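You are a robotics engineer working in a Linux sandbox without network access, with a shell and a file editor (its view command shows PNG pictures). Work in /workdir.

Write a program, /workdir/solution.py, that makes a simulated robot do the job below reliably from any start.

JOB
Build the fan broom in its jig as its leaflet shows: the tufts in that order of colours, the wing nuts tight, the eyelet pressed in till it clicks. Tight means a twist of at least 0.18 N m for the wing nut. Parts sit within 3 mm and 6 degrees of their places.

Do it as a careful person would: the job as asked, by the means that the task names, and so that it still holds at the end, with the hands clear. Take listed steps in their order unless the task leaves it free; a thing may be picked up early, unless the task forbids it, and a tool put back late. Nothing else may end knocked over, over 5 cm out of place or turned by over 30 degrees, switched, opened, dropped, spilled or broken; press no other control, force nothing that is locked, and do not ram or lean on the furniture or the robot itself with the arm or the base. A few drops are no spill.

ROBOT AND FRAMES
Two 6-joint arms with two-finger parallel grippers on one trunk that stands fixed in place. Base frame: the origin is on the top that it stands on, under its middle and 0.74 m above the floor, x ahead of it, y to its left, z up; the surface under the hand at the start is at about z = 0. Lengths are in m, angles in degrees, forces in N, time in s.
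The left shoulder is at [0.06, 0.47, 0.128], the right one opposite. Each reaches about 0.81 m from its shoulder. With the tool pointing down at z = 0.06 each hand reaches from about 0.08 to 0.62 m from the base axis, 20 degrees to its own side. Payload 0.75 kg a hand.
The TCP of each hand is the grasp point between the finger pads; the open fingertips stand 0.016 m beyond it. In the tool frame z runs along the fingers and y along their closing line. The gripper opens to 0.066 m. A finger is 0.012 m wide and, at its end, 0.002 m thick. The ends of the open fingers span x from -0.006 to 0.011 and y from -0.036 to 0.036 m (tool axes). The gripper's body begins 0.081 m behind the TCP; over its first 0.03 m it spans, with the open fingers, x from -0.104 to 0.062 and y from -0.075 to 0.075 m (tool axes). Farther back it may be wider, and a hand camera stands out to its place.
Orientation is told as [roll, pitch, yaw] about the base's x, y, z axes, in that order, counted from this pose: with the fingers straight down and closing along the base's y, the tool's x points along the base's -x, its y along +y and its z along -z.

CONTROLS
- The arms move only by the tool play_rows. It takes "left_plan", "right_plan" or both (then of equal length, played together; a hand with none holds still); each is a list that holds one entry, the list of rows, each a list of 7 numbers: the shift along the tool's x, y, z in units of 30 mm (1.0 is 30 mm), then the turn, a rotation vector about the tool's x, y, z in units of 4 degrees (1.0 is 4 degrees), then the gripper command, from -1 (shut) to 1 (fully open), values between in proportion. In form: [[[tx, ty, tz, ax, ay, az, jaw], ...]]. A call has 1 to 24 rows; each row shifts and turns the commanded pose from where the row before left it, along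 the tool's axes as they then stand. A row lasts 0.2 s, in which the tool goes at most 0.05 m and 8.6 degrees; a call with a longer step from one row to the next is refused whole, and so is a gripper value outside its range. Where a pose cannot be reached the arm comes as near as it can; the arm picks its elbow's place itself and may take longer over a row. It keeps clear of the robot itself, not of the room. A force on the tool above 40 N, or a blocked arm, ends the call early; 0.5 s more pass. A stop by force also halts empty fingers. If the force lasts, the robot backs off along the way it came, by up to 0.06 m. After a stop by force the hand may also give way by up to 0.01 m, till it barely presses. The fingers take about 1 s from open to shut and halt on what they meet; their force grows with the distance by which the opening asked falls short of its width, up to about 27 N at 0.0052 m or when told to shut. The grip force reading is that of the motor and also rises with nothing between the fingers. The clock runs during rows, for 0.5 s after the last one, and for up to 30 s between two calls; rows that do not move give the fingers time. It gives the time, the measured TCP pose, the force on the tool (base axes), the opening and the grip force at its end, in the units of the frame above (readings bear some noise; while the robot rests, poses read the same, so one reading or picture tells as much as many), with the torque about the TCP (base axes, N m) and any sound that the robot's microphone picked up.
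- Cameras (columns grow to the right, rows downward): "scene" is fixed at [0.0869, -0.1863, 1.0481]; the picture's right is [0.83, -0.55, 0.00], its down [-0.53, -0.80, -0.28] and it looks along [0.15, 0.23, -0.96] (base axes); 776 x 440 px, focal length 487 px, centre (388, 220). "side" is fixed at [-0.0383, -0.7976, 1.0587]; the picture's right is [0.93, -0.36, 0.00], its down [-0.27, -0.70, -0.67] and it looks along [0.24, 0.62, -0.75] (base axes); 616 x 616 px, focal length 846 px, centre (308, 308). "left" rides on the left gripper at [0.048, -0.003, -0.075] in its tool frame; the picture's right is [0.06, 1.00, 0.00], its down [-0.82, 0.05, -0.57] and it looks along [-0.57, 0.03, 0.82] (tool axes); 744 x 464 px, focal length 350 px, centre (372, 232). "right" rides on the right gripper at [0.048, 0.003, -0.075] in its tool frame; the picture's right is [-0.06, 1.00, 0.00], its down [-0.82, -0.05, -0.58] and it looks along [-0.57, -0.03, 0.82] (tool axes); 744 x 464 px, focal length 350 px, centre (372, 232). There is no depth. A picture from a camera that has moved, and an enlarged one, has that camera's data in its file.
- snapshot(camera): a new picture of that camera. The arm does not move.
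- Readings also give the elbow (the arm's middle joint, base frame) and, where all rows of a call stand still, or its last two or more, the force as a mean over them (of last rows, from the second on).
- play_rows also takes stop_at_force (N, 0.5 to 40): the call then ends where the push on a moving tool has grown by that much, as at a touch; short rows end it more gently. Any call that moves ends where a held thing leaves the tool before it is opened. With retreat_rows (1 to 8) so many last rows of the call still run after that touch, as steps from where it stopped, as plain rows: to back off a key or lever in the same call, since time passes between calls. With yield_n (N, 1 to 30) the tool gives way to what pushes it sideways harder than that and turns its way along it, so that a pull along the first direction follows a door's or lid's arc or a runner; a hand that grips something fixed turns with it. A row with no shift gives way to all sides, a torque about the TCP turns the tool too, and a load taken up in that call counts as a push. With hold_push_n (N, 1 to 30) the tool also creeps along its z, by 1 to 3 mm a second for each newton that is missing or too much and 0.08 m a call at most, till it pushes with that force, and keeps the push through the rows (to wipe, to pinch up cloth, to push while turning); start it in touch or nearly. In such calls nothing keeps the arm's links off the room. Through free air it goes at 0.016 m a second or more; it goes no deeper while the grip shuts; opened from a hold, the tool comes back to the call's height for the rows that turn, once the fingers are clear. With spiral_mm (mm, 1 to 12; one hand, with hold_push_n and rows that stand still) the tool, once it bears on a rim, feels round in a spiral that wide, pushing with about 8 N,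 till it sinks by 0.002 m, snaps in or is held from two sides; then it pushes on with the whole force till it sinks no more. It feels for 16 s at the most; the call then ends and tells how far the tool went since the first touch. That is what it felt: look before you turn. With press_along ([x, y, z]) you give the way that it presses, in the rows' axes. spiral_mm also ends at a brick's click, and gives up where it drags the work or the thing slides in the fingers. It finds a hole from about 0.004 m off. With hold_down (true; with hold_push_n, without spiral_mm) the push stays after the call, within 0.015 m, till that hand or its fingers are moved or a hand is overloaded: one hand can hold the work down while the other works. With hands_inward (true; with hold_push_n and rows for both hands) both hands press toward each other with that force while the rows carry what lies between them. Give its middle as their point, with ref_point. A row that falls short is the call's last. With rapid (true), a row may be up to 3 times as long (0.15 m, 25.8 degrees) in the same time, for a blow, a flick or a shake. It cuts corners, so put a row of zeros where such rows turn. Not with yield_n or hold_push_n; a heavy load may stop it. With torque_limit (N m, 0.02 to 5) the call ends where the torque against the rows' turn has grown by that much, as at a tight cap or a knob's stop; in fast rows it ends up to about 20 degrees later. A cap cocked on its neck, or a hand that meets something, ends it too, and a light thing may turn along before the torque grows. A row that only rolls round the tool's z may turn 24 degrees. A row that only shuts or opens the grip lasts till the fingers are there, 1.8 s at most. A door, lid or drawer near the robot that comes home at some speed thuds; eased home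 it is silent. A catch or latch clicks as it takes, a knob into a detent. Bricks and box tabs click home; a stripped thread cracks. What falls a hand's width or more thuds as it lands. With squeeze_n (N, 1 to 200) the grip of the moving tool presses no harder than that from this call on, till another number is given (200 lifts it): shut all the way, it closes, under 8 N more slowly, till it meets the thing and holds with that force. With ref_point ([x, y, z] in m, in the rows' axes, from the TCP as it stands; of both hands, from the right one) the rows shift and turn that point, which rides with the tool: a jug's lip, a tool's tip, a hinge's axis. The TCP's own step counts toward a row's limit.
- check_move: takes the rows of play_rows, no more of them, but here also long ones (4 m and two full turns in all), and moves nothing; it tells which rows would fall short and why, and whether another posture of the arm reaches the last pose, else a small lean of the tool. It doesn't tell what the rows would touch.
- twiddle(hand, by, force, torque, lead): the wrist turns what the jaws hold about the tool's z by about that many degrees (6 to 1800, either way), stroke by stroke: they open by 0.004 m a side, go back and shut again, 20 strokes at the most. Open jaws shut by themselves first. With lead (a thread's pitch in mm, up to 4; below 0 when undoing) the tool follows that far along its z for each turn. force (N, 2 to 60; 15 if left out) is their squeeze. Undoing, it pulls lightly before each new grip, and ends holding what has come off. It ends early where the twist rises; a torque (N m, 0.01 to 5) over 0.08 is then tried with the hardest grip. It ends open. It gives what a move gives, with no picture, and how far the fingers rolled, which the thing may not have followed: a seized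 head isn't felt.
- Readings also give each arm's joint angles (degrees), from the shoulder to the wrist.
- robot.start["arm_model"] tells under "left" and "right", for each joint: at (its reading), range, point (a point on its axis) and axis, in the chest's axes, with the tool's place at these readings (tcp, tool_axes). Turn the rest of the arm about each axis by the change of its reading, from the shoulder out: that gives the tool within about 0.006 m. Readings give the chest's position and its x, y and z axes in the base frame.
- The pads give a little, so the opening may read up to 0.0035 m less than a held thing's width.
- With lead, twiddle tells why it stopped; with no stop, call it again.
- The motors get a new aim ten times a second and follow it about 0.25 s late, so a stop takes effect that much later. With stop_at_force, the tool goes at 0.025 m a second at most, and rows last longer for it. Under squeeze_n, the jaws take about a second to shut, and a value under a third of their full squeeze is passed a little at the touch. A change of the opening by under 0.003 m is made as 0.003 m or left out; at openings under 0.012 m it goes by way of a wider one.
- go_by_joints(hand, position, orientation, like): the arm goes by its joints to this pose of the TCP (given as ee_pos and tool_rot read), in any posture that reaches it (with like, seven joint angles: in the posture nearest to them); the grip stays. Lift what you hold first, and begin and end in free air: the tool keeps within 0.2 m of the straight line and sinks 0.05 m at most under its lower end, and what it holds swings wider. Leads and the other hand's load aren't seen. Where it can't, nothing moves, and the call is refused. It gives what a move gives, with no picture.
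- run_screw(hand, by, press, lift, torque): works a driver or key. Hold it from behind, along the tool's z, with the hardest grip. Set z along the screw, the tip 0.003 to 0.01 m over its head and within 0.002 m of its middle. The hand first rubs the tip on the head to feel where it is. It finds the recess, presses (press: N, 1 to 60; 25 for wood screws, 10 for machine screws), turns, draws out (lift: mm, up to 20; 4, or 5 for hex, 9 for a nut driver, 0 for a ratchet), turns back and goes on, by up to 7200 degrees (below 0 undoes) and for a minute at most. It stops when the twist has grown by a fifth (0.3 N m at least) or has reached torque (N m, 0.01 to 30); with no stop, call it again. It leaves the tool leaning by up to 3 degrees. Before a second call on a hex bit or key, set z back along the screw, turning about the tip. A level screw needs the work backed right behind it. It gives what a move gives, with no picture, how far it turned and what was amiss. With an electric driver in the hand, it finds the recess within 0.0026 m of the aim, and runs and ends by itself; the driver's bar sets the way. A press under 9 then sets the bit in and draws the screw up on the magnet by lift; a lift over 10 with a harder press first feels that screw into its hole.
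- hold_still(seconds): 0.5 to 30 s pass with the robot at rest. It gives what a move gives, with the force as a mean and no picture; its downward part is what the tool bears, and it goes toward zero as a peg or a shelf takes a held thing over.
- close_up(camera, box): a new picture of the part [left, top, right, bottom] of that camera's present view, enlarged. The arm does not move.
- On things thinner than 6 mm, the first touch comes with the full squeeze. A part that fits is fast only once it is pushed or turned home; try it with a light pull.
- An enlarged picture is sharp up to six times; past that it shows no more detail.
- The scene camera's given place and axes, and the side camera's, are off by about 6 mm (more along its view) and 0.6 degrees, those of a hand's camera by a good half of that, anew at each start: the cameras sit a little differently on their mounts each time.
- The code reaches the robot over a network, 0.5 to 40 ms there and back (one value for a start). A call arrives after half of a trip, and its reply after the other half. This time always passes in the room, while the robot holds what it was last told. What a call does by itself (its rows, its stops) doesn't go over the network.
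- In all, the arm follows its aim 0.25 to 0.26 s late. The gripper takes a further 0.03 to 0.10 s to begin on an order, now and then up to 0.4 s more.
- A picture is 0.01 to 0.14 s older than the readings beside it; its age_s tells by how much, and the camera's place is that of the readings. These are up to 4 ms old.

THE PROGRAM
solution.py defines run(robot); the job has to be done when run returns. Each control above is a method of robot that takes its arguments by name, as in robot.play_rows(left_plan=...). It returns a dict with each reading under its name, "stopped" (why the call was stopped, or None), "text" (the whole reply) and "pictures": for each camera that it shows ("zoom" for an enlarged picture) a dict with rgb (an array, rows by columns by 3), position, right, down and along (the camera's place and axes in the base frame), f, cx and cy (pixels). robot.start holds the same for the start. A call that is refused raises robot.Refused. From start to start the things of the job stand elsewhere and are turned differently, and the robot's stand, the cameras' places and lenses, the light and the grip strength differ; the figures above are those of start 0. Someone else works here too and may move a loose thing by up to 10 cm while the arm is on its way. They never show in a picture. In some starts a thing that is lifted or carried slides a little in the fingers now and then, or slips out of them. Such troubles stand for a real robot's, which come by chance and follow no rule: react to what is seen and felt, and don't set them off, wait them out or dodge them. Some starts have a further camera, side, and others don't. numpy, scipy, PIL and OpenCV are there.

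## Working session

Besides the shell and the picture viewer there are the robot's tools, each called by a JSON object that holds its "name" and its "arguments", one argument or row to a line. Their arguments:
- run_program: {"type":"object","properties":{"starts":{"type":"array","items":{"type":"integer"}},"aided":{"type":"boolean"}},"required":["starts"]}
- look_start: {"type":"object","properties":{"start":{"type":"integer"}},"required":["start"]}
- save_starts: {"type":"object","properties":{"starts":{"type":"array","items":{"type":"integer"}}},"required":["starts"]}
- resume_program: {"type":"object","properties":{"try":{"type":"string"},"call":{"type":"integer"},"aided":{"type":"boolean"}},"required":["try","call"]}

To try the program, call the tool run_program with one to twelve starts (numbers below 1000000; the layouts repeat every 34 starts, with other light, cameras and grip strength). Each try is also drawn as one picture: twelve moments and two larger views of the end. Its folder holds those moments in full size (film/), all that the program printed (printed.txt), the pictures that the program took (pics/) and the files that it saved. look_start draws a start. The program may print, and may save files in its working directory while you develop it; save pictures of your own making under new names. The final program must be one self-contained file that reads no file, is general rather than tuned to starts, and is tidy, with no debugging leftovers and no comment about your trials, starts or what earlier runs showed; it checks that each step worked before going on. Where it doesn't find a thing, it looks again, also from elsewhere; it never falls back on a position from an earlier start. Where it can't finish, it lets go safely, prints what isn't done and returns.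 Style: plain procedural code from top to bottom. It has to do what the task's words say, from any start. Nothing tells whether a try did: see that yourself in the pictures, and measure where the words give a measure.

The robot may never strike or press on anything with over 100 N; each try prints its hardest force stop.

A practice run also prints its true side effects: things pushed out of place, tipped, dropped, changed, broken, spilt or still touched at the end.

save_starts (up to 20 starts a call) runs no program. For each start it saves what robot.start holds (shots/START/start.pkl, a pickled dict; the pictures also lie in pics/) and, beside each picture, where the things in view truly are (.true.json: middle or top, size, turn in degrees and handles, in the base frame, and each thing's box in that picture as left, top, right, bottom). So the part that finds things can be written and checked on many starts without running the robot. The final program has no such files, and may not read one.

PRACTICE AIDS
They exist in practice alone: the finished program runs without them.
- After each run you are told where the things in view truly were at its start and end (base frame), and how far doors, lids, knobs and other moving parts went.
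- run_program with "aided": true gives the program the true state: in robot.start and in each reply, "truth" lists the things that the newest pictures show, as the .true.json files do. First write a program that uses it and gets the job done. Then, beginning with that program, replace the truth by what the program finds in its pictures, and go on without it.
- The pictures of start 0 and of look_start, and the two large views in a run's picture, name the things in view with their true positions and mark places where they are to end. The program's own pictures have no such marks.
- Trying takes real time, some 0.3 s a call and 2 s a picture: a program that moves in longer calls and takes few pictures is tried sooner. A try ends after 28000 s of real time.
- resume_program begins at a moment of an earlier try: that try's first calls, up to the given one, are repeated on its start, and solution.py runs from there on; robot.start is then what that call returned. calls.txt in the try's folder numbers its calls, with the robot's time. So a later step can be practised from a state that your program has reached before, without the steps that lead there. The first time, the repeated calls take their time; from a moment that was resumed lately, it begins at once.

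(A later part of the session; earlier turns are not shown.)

```bash
cd /workdir; wc -l src/*.py dev/*.py
```

```text
    83 src/a_base.py
   116 src/b_models.py
   204 src/c_vision.py
   300 src/d_arm.py
   207 src/e_calib.py
   291 src/f_search.py
   178 src/g_plan.py
   370 src/h_handle.py
   184 src/i_finish.py
    39 dev/ba.py
    16 dev/build.py
     9 dev/calls.py
    10 dev/ev_search.py
    20 dev/ev_track.py
    36 dev/exp_base.py
    17 dev/fit1.py
    12 dev/fit2.py
    27 dev/fit3.py
   124 dev/hook.py
    67 dev/jigba.py
    26 dev/kin.py
    15 dev/lay.py
    63 dev/lib.py
    13 dev/looks.py
    14 dev/mont.py
    19 dev/moves.py
    27 dev/plan.py
    23 dev/seatfit.py
    17 dev/show.py
     7 dev/sub.py
    29 dev/sum.py
   122 dev/track0.py
    17 dev/truth.py
    22 dev/util.py
  2724 total
```

```bash
cd /workdir; cat src/a_base.py src/d_arm.py
```

```text
"""Builds the fan broom in its jig. Lengths are in mm, angles in degrees, poses are 4 x 4 matrices."""
import itertools

import cv2
import numpy as np
from numpy.linalg import inv, norm
from scipy.optimize import least_squares
from scipy.spatial import ConvexHull
from scipy.spatial.transform import Rotation

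HANDS = ('left', 'right')
ARM = {hand: {} for hand in HANDS}
CAMERA = {}
ROOM = {}
PARTS = []


class Trouble(Exception):
    """A step that did not work."""


# ---------------------------------------------------------------- geometry

def shift(x=0., y=0., z=0.):
    pose = np.eye(4)
    pose[:3, 3] = x, y, z
    return pose


def turn(axis, angle):
    i, j = {'x': (1, 2), 'y': (2, 0), 'z': (0, 1)}[axis]
    pose = np.eye(4)
    pose[i, i] = pose[j, j] = np.cos(np.radians(angle))
    pose[j, i] = np.sin(np.radians(angle))
    pose[i, j] = -pose[j, i]
    return pose


def twist(vector):
    """The pose for three shifts and a rotation vector."""
    pose = shift(*vector[:3])
    pose[:3, :3] = cv2.Rodrigues(np.radians(np.array(vector[3:], float)))[0]
    return pose


def untwist(pose):
    return np.r_[pose[:3, 3], Rotation.from_matrix(pose[:3, :3]).as_rotvec(degrees=True)]


def apply(pose, points):
    return np.asarray(points, float) @ pose[:3, :3].T + pose[:3, 3]


def flat(x, y, yaw, z=0.):
    return shift(x, y, z) @ turn('z', yaw)


def heading(pose):
    return np.degrees(np.arctan2(pose[1, 0], pose[0, 0]))


def lean(pose):
    return np.degrees(np.arccos(min(1., abs(pose[2, 2]))))


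def wrap(angle, period=360.):
    return (angle + period / 2) % period - period / 2


def apart(first, second):
    return norm(first[:2, 3] - second[:2, 3])


def polar(radius, angle):
    """A point of the fan; the angle counts from its middle line."""
    return radius * np.sin(np.radians(angle)), radius * np.cos(np.radians(angle))


def pointing(yaw, pitch=0., roll=0.):
    """The tool pointing down; a positive pitch leans it away from its camera."""
    return turn('z', yaw) @ turn('y', pitch) @ turn('x', roll) @ turn('y', 180)


# ---------------------------------------------------------------- the arms

SIGN = {'left': -1, 'right': 1}
JOINT_LOW = np.array([-170, -95, 30, -150, 12, -172])
JOINT_HIGH = np.array([170, 66, 160, 150, 121, 172])
SAG = np.array([0, -1., -.55, 0, 0, 0])
FRICTION = np.array([.12, .7, .35, .15, .2, .25])
FINE = np.array([.025, .03, .08, .1, .1, .3])
FULL_OPEN = 66.
TIP = np.array([3.7, 0, 15.2])
BODY = np.array([(0, y, -100, 22) for y in (-55, -28, 0, 28, 55)] + [(0, 0, z, 35) for z in (-130, -165, -200)]
                + [(50, 0, -78, 14), (30, 0, -88, 12), (-80, 0, -108, 27), (-50, 0, -120, 18)])
FINGER_TIP = block(-1.26, 8.75, -.1, 1.58, 15.22, 15.22)[:4]
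FINGER_NECK = block(-14, 15.7, 3.46, 17.34, -20, -20)[:4]
FINGER_ROOT = block(-23, 20, 5, 33, -62, -27)
FINGER = np.vstack([FINGER_TIP + (FINGER_NECK - FINGER_TIP) * share for share in (0, .12, .25, .45, .7, 1)] + [FINGER_ROOT])
FINGER = np.vstack([FINGER, (FINGER[::2] + FINGER[1::2]) / 2])


def shoulder(hand):
    return np.array([60., -470. * SIGN[hand], 128.])


def links(hand, q):
    """Poses of the elbow, the wrist and the tool at these joint angles."""
    s = SIGN[hand]
    elbow = shift(*shoulder(hand)) @ turn('z', s * q[0]) @ turn('y', q[1]) @ shift(60, 0, 300)
    wrist = elbow @ turn('y', q[2]) @ shift(z=300)
    return elbow, wrist, wrist @ turn('z', s * q[3]) @ turn('y', q[4]) @ turn('z', s * q[5]) @ shift(z=199.7)


def forward(hand, q):
    return links(hand, q)[2]


def inverse(hand, pose):
    s, wrist = SIGN[hand], apply(pose, [0, 0, -199.7]) - shoulder(hand)
    reach, upper = norm(wrist), np.hypot(60, 300)
    bearing, drop = np.degrees([np.arctan2(wrist[1], wrist[0]), np.arccos(wrist[2] / reach)])
    at_shoulder, at_wrist = (np.degrees(np.arccos(np.clip((a * a + reach * reach - b * b) / (2 * a * reach), -1, 1)))
                             for a, b in ((upper, 300), (300, upper)))
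    q1 = drop - at_shoulder - np.degrees(np.arctan2(60, 300))
    rest = (turn('z', bearing) @ turn('y', drop + at_wrist)).T @ pose
    return np.array([s * bearing, q1, drop + at_wrist - q1, s * np.degrees(np.arctan2(rest[1, 2], rest[0, 2])),
                     np.degrees(np.arccos(np.clip(rest[2, 2], -1, 1))), s * np.degrees(np.arctan2(rest[2, 1], -rest[2, 0]))])


def tool(hand):
    """Where the tool truly is."""
    return forward(hand, ARM[hand]['q'] + ARM[hand]['offsets'])


def joints_for(hand, pose):
    """The joint readings at which the tool truly has this pose, or None if it is out of reach."""
    true = inverse(hand, pose)
    q = true - ARM[hand]['offsets']
    return q if min(true[2], q[2]) > JOINT_LOW[2] and (q > JOINT_LOW).all() and (q < JOINT_HIGH).all() else None


def within_reach(hand, poses):
    """The first of these poses that the arm reaches."""
    for pose in poses:
        if joints_for(hand, pose) is not None:
            return pose
    raise Trouble('a pose is out of reach')


def read_pose(reply, hand):
    pose = shift(*np.array(reply[hand + '_ee_pos']) * 1000)
    pose[:3, :3] = Rotation.from_euler('xyz', reply[hand + '_tool_rot'], degrees=True).as_matrix()
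    return pose @ turn('y', 180)


def call(control, **arguments):
    """One call of the robot; its readings are noted."""
    robot = ROOM['robot']
    try:
        reply = getattr(robot, control)(**arguments)
    except robot.Refused as refusal:
        raise Trouble(f'{control} was refused: {refusal}')
    ROOM['heard'] += ''.join(line for line in reply.get('text', '').splitlines() if line.startswith('heard'))
    for hand in HANDS:
        if hand + '_ee_pos' in reply:
            ARM[hand].update(q=inverse(hand, read_pose(reply, hand)), width=reply[hand + '_gripper_width'] * 1000,
                             joints=reply[hand + '_joint angles'])
    return reply


def play(hand, poses, pace=45., **options):
    """Send the arm through these commanded poses; gives the last reply."""
    arm, rows = ARM[hand], []
    for pose in poses:
        step = untwist(inv(arm['sent']) @ pose)
        count = int(max(1, np.ceil(norm(step[:3]) / pace), np.ceil(norm(step[3:]) / 8.4)))
        for k in range(count):
            along = apply(twist([0, 0, 0, *(-step[3:] * k / count)]), step[:3])
            rows.append([*map(float, along / count / 30), *map(float, step[3:] / count / 4), arm['jaw'] / 33 - 1])
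        arm['sent'] = pose
    for first in range(0, len(rows), 24):
        reply = call('play_rows', **{hand + '_plan': [rows[first:first + 24]]}, **options)
        if reply['stopped']:
            resync(hand)
            break
    return reply


def resync(hand):
    """Tell the arm its commanded pose outright, so that rows count from a known one."""
    pose = forward(hand, ARM[hand]['q'] + SAG)
    angles = Rotation.from_matrix((pose @ turn('y', 180))[:3, :3]).as_euler('xyz', degrees=True)
    call('go_by_joints', hand=hand, position=(pose[:3, 3] / 1000).tolist(), orientation=angles.tolist(),
         like=list(ARM[hand]['joints']))
    ARM[hand]['sent'] = pose


def glide(hand, path, pace=45., urge=1., **options):
    """Run through joint angles, leading each joint by its sag and its friction."""
    poses, last = [], ARM[hand]['q']
    for q in path:
        poses.append(forward(hand, q + SAG + urge * FRICTION * np.clip((q - last) / FINE, -1, 1)))
        last = q
    return play(hand, poses, pace, **options)


def between(hand, start, end, pace=45.):
    """Joint angles from start to end, about a row apart."""
    poses = [forward(hand, start + (end - start) * share) for share in np.linspace(0, 1, 7)]
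    steps = np.array([untwist(inv(a) @ b) for a, b in zip(poses, poses[1:])])
    count = int(6 * max(norm(steps[:, :3], axis=1).max() / pace, norm(steps[:, 3:], axis=1).max() / 8.4) * 1.1) + 1
    return [start + (end - start) * (k + 1) / count for k in range(count)]


def straight(hand, start, goal, pace):
    """Joint angles along the straight way between two true poses, or None if some are out of reach."""
    step = untwist(inv(start) @ goal)
    count = int(max(norm(step[:3]) / pace, norm(step[3:]) / 7)) + 1
    path = [joints_for(hand, start @ twist(step * (k + 1) / count)) for k in range(count)]
    return None if any(q is None for q in path) else path


def slide(hand, goal, pace=20., **options):
    path = straight(hand, tool(hand), goal, pace)
    if path is None:
        raise Trouble('a pose is out of reach')
    return glide(hand, path, **options)


def settle(hand, goal, tolerance, tries=8):
    """Nudge the joints till the fingertips are at the goal."""
    aim, urge = joints_for(hand, goal), np.ones(6)
    for _ in range(tries if aim is not None else 0):
        miss = apply(tool(hand), TIP) - apply(goal, TIP)
        if norm(miss[:2]) < tolerance and abs(miss[2]) < tolerance + .3:
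            return True
        before = ARM[hand]['q']
        glide(hand, [aim], urge=urge)
        stuck = np.abs(ARM[hand]['q'] - before) < .3 * np.abs(aim - before) - FINE / 2
        urge = np.where(stuck, np.minimum(urge + .3, 2.2), 1)
    return False


def go(hand, goal, pace, tolerance):
    slide(hand, goal, pace)
    settle(hand, goal, tolerance)


def jaws(hand, width, **options):
    ARM[hand]['jaw'] = float(width)
    return play(hand, [ARM[hand]['sent']], **options)


def roll(hand, angle, step=24., **options):
    """Turn the wrist alone, clockwise as seen from above; gives the reason of a stop, or None."""
    arm, count = ARM[hand], int(np.ceil(abs(angle) / step))
    for first in range(0, count, 24):
        rows = [[0., 0., 0., 0., 0., float(angle) / count / 4, arm['jaw'] / 33 - 1]] * min(24, count - first)
        stopped = call('play_rows', **{hand + '_plan': [rows]}, **options)['stopped']
        if stopped:
            resync(hand)
            return stopped
    arm['sent'] = arm['sent'] @ turn('z', angle)
    return None


def faces(corners):
    return np.unique(ConvexHull(corners).equations.round(4), axis=0)


def distance(solids, points):
    """About how far each point is from the nearest of some convex solids, given by their faces."""
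    planes, firsts = np.vstack(solids), np.cumsum([0] + [len(solid) for solid in solids[:-1]])
    return np.maximum.reduceat(points @ planes[:, :3].T + planes[:, 3], firsts, axis=1).min(1)


def finger_points(width):
    side = np.c_[FINGER + (0, width / 2, 0), np.zeros(len(FINGER))]
    return np.vstack([side, side * (1, -1, 1, 1)])


def clearance(hand, q, solids, points):
    """The least room between the solids and the arm with these (x, y, z, radius) points on its tool."""
    elbow, wrist, pose = links(hand, q + ARM[hand]['offsets'])
    forearm = np.linspace(elbow[:3, 3], wrist[:3, 3], 6)
    spine = np.vstack([forearm, apply(elbow, [(-60, 0, 0)])])
    return (distance(solids, np.vstack([apply(pose, points[:, :3]), spine])) - np.r_[points[:, 3], [30] * 6, 45]).min()


def bulk(hand):
    """The gripper and what it holds, as points on the tool."""
    return np.vstack([BODY, finger_points(max(ARM[hand]['jaw'], ARM[hand]['width'])), ARM[hand]['load']])


def inward(hand, pose):
    """The level direction from a pose to the arm's shoulder."""
    return np.r_[shoulder(hand)[:2] - pose[:2, 3], 0] / norm(shoulder(hand)[:2] - pose[:2, 3])


def raised(hand, pose):
    """Joint angles up from the pose till all is above the work: straight up as far as the reach and the room allow."""
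    points, path = bulk(hand), []
    while (distance(ROOM['low'], apply(pose, points[:, :3])) - points[:, 3]).min() < 22 and len(path) < 12:
        steps = [(way, shift(*(inward(hand, pose) * way + (0, 0, 15))) @ pose) for way in (0, 6, 12, 20, -6, -12, -20)]
        steps = [(way, higher, joints_for(hand, higher)) for way, higher in steps if joints_for(hand, higher) is not None]
        if not steps:
            break
        _, pose, q = min(steps, key=lambda step: abs(step[0]) / 4 - min(clearance(hand, step[2], ROOM['tall'], points), 6))
        path.append(q)
    return path


def tucked(hand, q):
    """The arm drawn in at the same bearing and wrist roll."""
    return np.array([q[0], -18., 104., 0., 94., q[5]])


def lifted(hand, q, height):
    """The arm with its tool higher by so much, and drawn in as far as that needs."""
    pose = forward(hand, q + ARM[hand]['offsets'])
    higher = (joints_for(hand, shift(*(inward(hand, pose) * way + (0, 0, height))) @ pose) for way in (0, 15, 30, 60))
    return next((joints for joints in higher if joints is not None), tucked(hand, q))


def travel(hand, goal, pace=45.):
    """Go up, over and down to a true pose, by the lowest route that keeps clear of the room."""
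    end = joints_for(hand, within_reach(hand, [goal]))
    up, down = [ARM[hand]['q']] + raised(hand, tool(hand)), raised(hand, goal)[::-1] + [end]
    other = HANDS[hand == 'left']
    solids = ROOM['tall'] + ROOM['low'] + [faces(arm_hull(other))]
    ends, routes = (up[-1], down[0]), []
    drawn_in = [tucked(hand, q) for q in ends]
    for via in ([], *([lifted(hand, q, height) for q in ends] for height in (20, 45)), drawn_in[:1], drawn_in[1:], drawn_in):
        stops = [up[-1]] + via + [down[0]]
        route = [q for a, b in zip(stops, stops[1:]) for q in between(hand, a, b, pace)]
        room = [clearance(hand, q, solids, bulk(hand)) for q in [up[-1]] + route]
        routes.append((min(room) - min(room[0], room[-1], 18), route))
        if routes[-1][0] > -3:
            break
    reply = glide(hand, up[1:] + max(routes, key=lambda r: r[0])[1] + down[1:])
    if reply['stopped']:
        raise Trouble(f'the {hand} arm was stopped: {reply["stopped"]}')
    if min(q[2] for q in up + down) < 48:
        resync(hand)


def arm_hull(hand):
    elbow, wrist, pose = links(hand, ARM[hand]['q'])
    spine = np.vstack([shoulder(hand), elbow[:3, 3], wrist[:3, 3], apply(pose, bulk(hand)[:, :3])])
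    return (spine[:, None] + 30 * np.vstack([np.eye(3), -np.eye(3)])).reshape(-1, 3)


def is_parked(hand):
    return np.abs(ARM[hand]['q'] - tucked(hand, np.zeros(6))).max() < 8


def park(hand):
    """Draw the arm in at its own side of the table."""
    if not is_parked(hand):
        travel(hand, forward(hand, tucked(hand, np.zeros(6)) + ARM[hand]['offsets']))


def lay_out_room():
    """The fixed things as convex solids: the tall ones, and what lies low on the table."""
    jig, leaflet = ROOM['jig'], ROOM['jig'] @ ROOM['leaflet']
    mast = [lathed([(50, 0), (50, 45)]), lathed([(34, 0), (34, 95)]),
            np.vstack([lathed([(20, 90)]), lathed([(30, 700)], (-100, 0))])]
    bases = [lathed([(r, 0), (r, z)], shoulder(hand)[:2], 8) for hand in HANDS for r, z in ((108, 15), (70, 150))]
    stand = [(x, y, z) for y in (-212, 212) for x, z in ((-2, 0), (-2, 8), (150, 270), (195, 0))]
    walls = [apply(jig, block(-900, 900, 718, 1000, -10, 900)), apply(leaflet, block(200, 400, -1000, 1000, -10, 900))]
    other_work = apply(jig, block(-170, 250, -900, -560, 0, 110))
    ROOM['tall'] = [faces(solid) for solid in mast + bases + walls + [apply(leaflet, stand), other_work]]
    ROOM['fittings'] = [faces(apply(jig, corners)) for corners, _ in jig_solids()]
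    ROOM['low'] = [faces(block(-900, 1500, -1500, 1500, -100, 25)), faces(apply(jig, prism(PLATE, 0, 42))),
                   faces(apply(jig, block(-108, 108, 45, 130, 0, 66)))]


def take_turn(hand):
    """Only one arm is out over the table at a time."""
    park(HANDS[hand == 'left'])
```

```bash
cd /workdir; cat src/b_models.py src/c_vision.py
```

```text
# ---------------------------------------------------------------- shapes of the things

TABLE, WOOD, BROWN, RED, YELLOW, GREEN, BLUE, STRAW, STEEL, HUB, HOLE, DULL, UNSURE = range(13)
TINTS = np.array([(0, 0, 0), (.17, .36, 0), (.38, .25, 0), (.68, .06, 0), (.07, .72, 0), (-.34, .66, 0), (-.35, -.47, 0),
                  (.11, .19, 0), (0, -.03, 0), (0, -.03, 0), (.38, .25, 0), (.2, .2, 0), (0, 0, 0)])
PLATE = [(35, -110), (125.4, 59.8), (164, 169.3), (65, 242.2)]
PLATE += [(-x, y) for x, y in PLATE[::-1]]
STUDS = [polar(112, 47.7), (0, 83), polar(112, -47.7)]
STUD_TOP, CLAMP_TOP, FAN_TOP, HANDLE_TOP = 55., 42.7, 33.7, 30.
EYE_HOLE = (0, -85)
SLOT_PITCH, SLOT_END = 12, 94.3
WING = [(5, 1), (8, 1), (16, 8), (18, 16), (15, 20.15), (8.9, 18.1), (5, 9.1)]


def prism(outline, bottom, top):
    return np.array([(x, y, z) for z in (bottom, top) for x, y in outline], float)


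def circle(radius, middle=(0, 0), corners=16):
    return np.array([polar(radius, angle) for angle in np.arange(corners) * 360 / corners]) + middle


def block(x0, x1, y0, y1, bottom, top):
    return prism([(x0, y0), (x1, y0), (x1, y1), (x0, y1)], bottom, top)


def lathed(profile, middle=(0, 0), corners=16):
    """A round body from (radius, height) pairs."""
    return np.array([(x, y, z) for radius, z in profile for x, y in circle(radius, middle, corners)])


def arc(inner, outer, half, bottom, top, pieces):
    angles = np.linspace(-half, half, pieces + 1)
    return [prism([polar(inner, a), polar(outer, a), polar(outer, b), polar(inner, b)], bottom, top)
            for a, b in zip(angles, angles[1:])]


def ring(inner, outer, bottom, top, chamfer):
    """A ring with chamfered rims, in convex pieces."""
    section = [point for r, s in ((inner, 1), (outer, -1)) for z, t in ((bottom, 1), (top, -1))
               for point in ((r + s * chamfer, z), (r, z + t * chamfer))]
    return [np.array([(*polar(r, angle + side), z) for r, z in section for side in (0, 15)]) for angle in range(0, 360, 15)]


def make_model(solids, spacing, backdrop=TABLE, rough=0.):
    """Faces and evenly spaced edge points of a list of convex (corners, material) solids with so rough a surface."""
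    planes, points, tangents, owners = [], [], [], []
    for corners, material in solids:
        hull = ConvexHull(corners)
        planes.append(hull.equations[np.unique(hull.equations.round(3) + 0., axis=0, return_index=True)[1]])
        for face, neighbours in enumerate(hull.neighbors if material != UNSURE else []):
            for k, other in enumerate(neighbours):
                if other > face and hull.equations[face, :3] @ hull.equations[other, :3] < .9999:
                    start, end = corners[np.delete(hull.simplices[face], k)]
                    count = max(1, round(norm(end - start) / spacing))
                    points += [start + (end - start) * (i + .5) / count for i in range(count)]
                    tangents += [(end - start) / norm(end - start)] * count
                    owners += [material] * count
    return dict(planes=np.vstack(planes).astype(np.float32), firsts=np.cumsum([0] + [len(p) for p in planes[:-1]]),
                materials=np.array([material for _, material in solids]), points=np.array(points),
                tangents=np.array(tangents), owners=np.array(owners), corners=np.vstack([corners for corners, _ in solids]),
                backdrop=backdrop, rough=rough)


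def slot_wall(slot, side, radius):
    return apply(turn('z', -slot * SLOT_PITCH), [8.5 * side, np.sqrt(radius ** 2 - 8.5 ** 2), 0])[:2]


def stud_solid(foot, middle=(0, 0), corners=12):
    return lathed([(2.95, foot), (2.95, STUD_TOP - 1.5), (2, STUD_TOP)], middle, corners)


def jig_solids():
    stock = arc(73, SLOT_END, 54.2, 12, 33.5, 12) + arc(93.5, 130.1, 54.2, 12, 20, 12)
    stock += [block(-13, 13, -70, 76, 12, HANDLE_TOP), block(-15, 15, -100, -70, 12, HANDLE_TOP)]
    stock += [prism([slot_wall(k, 1, 93.5), slot_wall(k, 1, 129.4), slot_wall(k + 1, -1, 129.4),
                     slot_wall(k + 1, -1, 93.5)], 12, 32) for k in range(-3, 3)]
    wood = [prism(PLATE, 0, 12), block(-14.8, 14.8, -110, -100.5, 12, 23.5)] + arc(200.5, 215.6, 43.1, 12, 20.4, 10)
    pins = []
    for side in (-1, 1):
        stock.append(prism([slot_wall(3 * side, side, 93.5), slot_wall(3 * side, side, 129.3), polar(130.1, 45 * side),
                            polar(130.1, 54.2 * side), polar(93.5, 54.2 * side)], 12, 33.5))
        wood += [block(14 * side, 27.8 * side, y - 12.3, y + 12.3, 12, 23.5) for y in (22.1, -47.9)]
        pins += [prism(circle(4.4, (x * side, y), 12), 12, top) for x, y, top in ((70.1, 19.8, 13), (102.7, 88.9, 24))]
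    beside = [block(121, 129, -205, -35, 0, 12), block(113, 137, -205, -35, 0, 3), block(20, 60, -195, -155, 0, 22)]
    studs, hole = [stud_solid(FAN_TOP, stud) for stud in STUDS], [prism(circle(6.5, EYE_HOLE, 24), 13, HANDLE_TOP + .02)]
    groups = (stock, BROWN), (studs, STEEL), (hole, HOLE), (wood, WOOD), (pins, HUB), (beside, UNSURE)
    return [(solid, material) for group, material in groups for solid in group]


def tuft_solids(colour):
    """A tuft along y, from its butt at the origin."""
    along_y = turn('x', -90)
    straw = np.vstack([lathed([(6.5, 75)], corners=8), lathed([(1, 170)], corners=8) * (19, 7, 1)])
    return [(apply(along_y, lathed([(6.8, 2.3), (6.8, 59.7)])), colour),
            (apply(along_y, lathed([(5.2, 0), (5.6, 75)])), DULL), (apply(along_y, straw), UNSURE)]


def clamp_solids():
    holes = [prism(circle(3.75, stud), -.02, 9.02) for stud in STUDS]
    return [(s, RED) for s in arc(73, 129, 54, 0, 9, 24)] + [(s, DULL) for s in holes]


def washer_solids():
    return [(s, STEEL) for s in ring(3.5, 11, 0, 2.6, .5)]


def nut_solids():
    wing = np.array([(x, y, z) for x, z in WING for y in (-1.75, 1.75)])
    return [(wing, STEEL), (wing * (-1, 1, 1), STEEL)] + [(s, HUB) for s in ring(3.35, 7, 0, 9.1, .5)]


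def eyelet_solids():
    shank = [lathed([(5.1, 0), (6.4, 2.1), (6.4, 12)], corners=24)]
    return [(s, STEEL) for s in ring(4, 11.5, 12, 21, .5)] + [(s, HUB) for s in shank]

# ---------------------------------------------------------------- pictures and edge fitting

CREASED = (STEEL, HUB, WOOD, BROWN)
LOOSE = ((WOOD, HUB), (RED, DULL))


def given_pose(raw):
    """The camera's pose as the robot tells it."""
    pose = shift(*np.array(raw['position']) * 1000)
    pose[:3, :3] = Rotation.from_matrix(np.array([raw['right'], raw['down'], raw['along']]).T).as_matrix()
    return pose


def lens_of(camera, raw):
    """A picture's camera data, without its colours."""
    return dict(camera=camera, f=raw['f'], centre=np.array([raw['cx'], raw['cy']]),
                free=np.ones(np.shape(raw['rgb'])[:2], np.uint8))


def white_balance(raw):
    """The gains that make the plain surfaces in a picture grey."""
    rgb = np.asarray(raw['rgb'], np.float32)[::4, ::4].reshape(-1, 3)
    tint = tint_of(rgb)
    plain = tint[(np.abs(tint).max(1) < .25) & (rgb.min(1) > 60)]
    cast = np.median(plain, 0) if len(plain) > 500 else np.zeros(2)
    return np.exp([-cast[0], 0, cast[1]]).astype(np.float32)


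def tint_of(rgb):
    """Red against green and green against blue, which shade hardly changes."""
    return -np.diff(np.log(rgb + 12), axis=-1)


def project(pic, points, pose=np.eye(4)):
    seen = apply(inv(pic['pose']) @ pose, points)
    return pic['f'] * seen[..., :2] / np.maximum(seen[..., 2:], 1) + pic['centre'], seen[..., 2]


def sample(image, pixels, border=cv2.BORDER_REPLICATE):
    pixels = (pixels - .5).astype(np.float32)
    return cv2.remap(image, pixels[..., 0], pixels[..., 1], cv2.INTER_LINEAR, borderMode=border)


def in_view(pic, pixels):
    height, width = pic['free'].shape
    inside = (pixels > 3).all(-1) & (pixels < (width - 3, height - 3)).all(-1)
    u, v = np.moveaxis(np.where(inside[..., None], pixels, 0).astype(int), -1, 0)
    return inside & (pic['free'][v, u] > 0)


def top_view(pic, area, height, cell):
    """The level plane at this height over (x0, x1, y0, y1): colours, what is in view, and each cell's place."""
    x, y = np.meshgrid(np.arange(area[0], area[1], cell), np.arange(area[2], area[3], cell))
    places = np.stack([x, y, np.full(x.shape, height)], -1)
    pixels, depth = project(pic, places)
    seen = in_view(pic, pixels) & (depth > 20)
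    coarse = cell * pic['f'] / np.median(depth[seen]) if seen.any() else 1
    rgb = cv2.GaussianBlur(pic['rgb'], (0, 0), .4 * coarse) if coarse > 1.3 else pic['rgb']
    return sample(rgb, np.clip(pixels, -9, 9999)), seen, places


def first_hit(model, pic, pose, pixels):
    """Material, depth and surface normal of the model at these pixels."""
    camera = inv(pose) @ pic['pose']
    rays = np.c_[(pixels - pic['centre']) / pic['f'], np.ones(len(pixels))] @ camera[:3, :3].T
    gap = -(model['planes'][:, :3] @ camera[:3, 3] + model['planes'][:, 3]).astype(np.float32)
    slope = rays.astype(np.float32) @ model['planes'][:, :3].T
    depth = gap / np.where(slope == 0, 1e-9, slope)
    enter = np.maximum.reduceat(np.where(slope < 0, depth, -np.inf), model['firsts'], axis=1)
    leave = np.minimum.reduceat(np.where(slope >= 0, depth, np.inf), model['firsts'], axis=1)
    enter = np.where((enter < leave) & (enter > 0), enter, np.inf)
    nearest = enter.min(1)
    material = np.where(np.isfinite(nearest), model['materials'][enter.argmin(1)], model['backdrop'])
    face = model['planes'][(depth == nearest[:, None]).argmax(1), :3]
    return material, nearest, face * np.isin(material, CREASED)[:, None]


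def differ(first, second, crease):
    """Whether two hits lie on other materials, or on either side of a crease in metal."""
    return (first[0] != second[0]) | (norm(first[2] - second[2], axis=1) > crease)


def outline(model, pic, pose):
    """The numbers of the model's visible edge points, with their normals and steps of tint."""
    pixels, depth = project(pic, model['points'], pose)
    along = project(pic, model['points'] + .1 * model['tangents'], pose)[0] - pixels
    length = norm(along, axis=1)
    keep = np.flatnonzero((depth > 20) & in_view(pic, pixels) & (length * depth > .035 * pic['f']))
    normals = along[keep, ::-1] * (1, -1) / length[keep, None]
    if not len(keep):
        return keep, normals, normals
    crease = .7 if pic['f'] > 7 * depth[keep].mean() else .95
    before, after = (first_hit(model, pic, pose, pixels[keep] + normals * s) for s in (-.05, .05))
    good = differ(before, after, crease) & (before[0] != UNSURE) & (after[0] != UNSURE)
    good &= np.abs(np.minimum(before[1], after[1]) - depth[keep]) < 1.2
    for near, s in ((before, -2.5), (after, 2.5)):
        if good.any():
            beside = first_hit(model, pic, pose, (pixels[keep] + normals * s)[good])
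            good[good] = ~differ([a[good] for a in near], beside, crease)
    return keep[good], normals[good], (TINTS[after[0]] - TINTS[before[0]])[good]


def find_edges(pic, pixels, normals, steps, reach):
    """How far along each normal the picture has its edge, and whether it has one."""
    offsets = np.arange(-reach - 4, reach + 4.1, .5)
    line = pixels[:, None] + normals[:, None] * offsets[:, None]
    across = (normals[:, ::-1] * (1, -1))[:, None]
    profile = np.mean([sample(pic['rgb'], line + across * s) for s in (-1.5, -.5, .5, 1.5)], 0)
    slope = np.pad(norm(profile[:, 2:] - profile[:, :-2], axis=2), ((0, 0), (1, 1)))
    size = norm(steps, axis=1)
    colours = np.dstack([tint_of(profile), np.log(profile[..., 1] + 12)])
    summed = np.cumsum((colours * (steps / np.maximum(size, .01)[:, None] ** 2)[:, None]).sum(2), 1)
    j = np.arange(8, len(offsets) - 8)
    tinted = np.minimum((summed[:, j + 6] - summed[:, j + 1] - summed[:, j - 2] + summed[:, j - 7]) / 5, 1)
    plain = slope[:, j] / (slope[:, j] + 12)
    strength = np.where((size > .1)[:, None], tinted, plain)
    best = (strength * np.exp(-.5 * (offsets[j] / (.9 * reach)) ** 2)).argmax(1)
    rows = np.arange(len(best))[:, None]
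    found = strength[rows[:, 0], best] > .3
    peak = j[best] - 3 + slope[rows, j[best, None] + np.arange(-3, 4)].argmax(1)
    weights = slope[rows, peak[:, None] + np.arange(-2, 3)] ** 2
    return offsets[peak] + .5 * weights @ np.arange(-2, 3) / (weights.sum(1) + 1e-6), found


def fit_model(model, pic, guess, doubt, reaches, frame=None, edges=outline, play=()):
    """Move the model onto the picture's edges, held to the guess by its doubt along and about the frame's axes.

    With a play, and doubts for it, the jig's plate and the clamp may also move against the stock, each in x, y and yaw.
    Gives the pose, the share of the outline that fits, the number of fitting points, the spread left and the play.
    """
    frame = guess if frame is None else frame
    start, doubt, rest = np.r_[np.zeros(6), play], np.array(doubt, float), inv(frame) @ guess
    move, grain = start, max(1., model['rough'] * pic['f'] / norm(pic['pose'][:3, 3] - frame[:3, 3]))
    for reach in (max(3, int(reach / grain)) for reach in reaches):
        shown, normals, steps = edges(model, pic, frame @ twist(move[:6]) @ rest)

        def placed(vector):
            points = model['points'][shown]
            for materials, loose in zip(LOOSE, vector[6:].reshape(-1, 3)):
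                points = np.where(np.isin(model['owners'][shown, None], materials), apply(flat(*loose), points), points)
            return project(pic, points, frame @ twist(vector[:6]) @ rest)[0]

        pixels = placed(move)
        offsets, found = find_edges(pic, pixels, normals * grain, steps, reach) if len(shown) else (0, np.zeros(0, bool))
        if found.sum() < 8:
            return guess, 0., 0, doubt, play

        def misfit(vector):
            return (((placed(vector) - pixels) * normals).sum(1) / grain - offsets)[found]

        for k in range(6):
            error = misfit(move)
            slopes = np.array([(misfit(move + e * 1e-3) - error) * 1e3 for e in np.eye(len(move))]).T
            scale = max(.5, reach / 2 * .6 ** k)
            weights = 1 / (1 + (error / scale) ** 2) / (2 * scale) ** 2
            stiffness = slopes.T @ (slopes * weights[:, None]) + np.diag(doubt ** -2)
            move = move - np.linalg.solve(stiffness, slopes.T @ (weights * error) + (move - start) / doubt ** 2)
    fitting = int((np.abs(misfit(move)) < 1).sum())
    return frame @ twist(move[:6]) @ rest, fitting / len(shown), fitting, np.sqrt(np.diag(inv(stiffness))), move[6:]


def best_matches(layers, stencil, yaws):
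    """For each cell, the best correlation of the layers with the stencil of each yaw, and that yaw."""
    best, best_yaw = np.full(layers[0].shape, -np.inf, np.float32), np.zeros(layers[0].shape)
    for yaw in yaws:
        score = sum(cv2.filter2D(np.float32(layer), -1, np.float32(kernel), borderType=cv2.BORDER_CONSTANT)
                    for layer, kernel in zip(layers, stencil(yaw)))
        best_yaw[score > best] = yaw
        best = np.maximum(best, score)
    return best, best_yaw


def paint(solids, pose, radius, cell):
    """The footprint of convex solids in a square of cells about the origin."""
    half = int(radius / cell)
    image = np.zeros((2 * half + 1, 2 * half + 1), np.uint8)
    for corners in solids:
        cells = (apply(pose, corners)[:, :2] / cell + half) * 16
        cv2.fillConvexPoly(image, cv2.convexHull(cells.round().astype(np.int32)), 1, shift=4)
    return image.astype(np.float32)


def likeness(rgb, material, width=.11):
    return np.exp(-.5 * (norm(tint_of(rgb) - TINTS[material, :2], axis=-1) / width) ** 2)


def spot_jig(pic, area, yaws):
    """The jig's rough pose from its two wood colours, and how much of it matches."""
    rgb, seen, places = top_view(pic, area, 20, 4)
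    wood, brown = likeness(rgb, WOOD) * seen, likeness(rgb, BROWN) * seen
    stock = [corners for corners, material in jig_solids() if material == BROWN]
    plate = [prism(PLATE, 0, 1)]

    def stencil(yaw):
        pose = turn('z', yaw) @ shift(0, -80)
        inner, whole = paint(stock, pose, 230, 4), paint(plate, pose, 230, 4)
        around = cv2.dilate(whole, np.ones((13, 13))) - whole
        return (whole - 3 * inner - around) / whole.sum(), (3 * inner - .5 * whole - .5 * around) / whole.sum()

    score, yaw = best_matches((wood, brown), stencil, yaws)
    cell = np.unravel_index(score.argmax(), score.shape)
    return flat(*places[cell][:2], yaw[cell]) @ shift(0, -80), score[cell]
```

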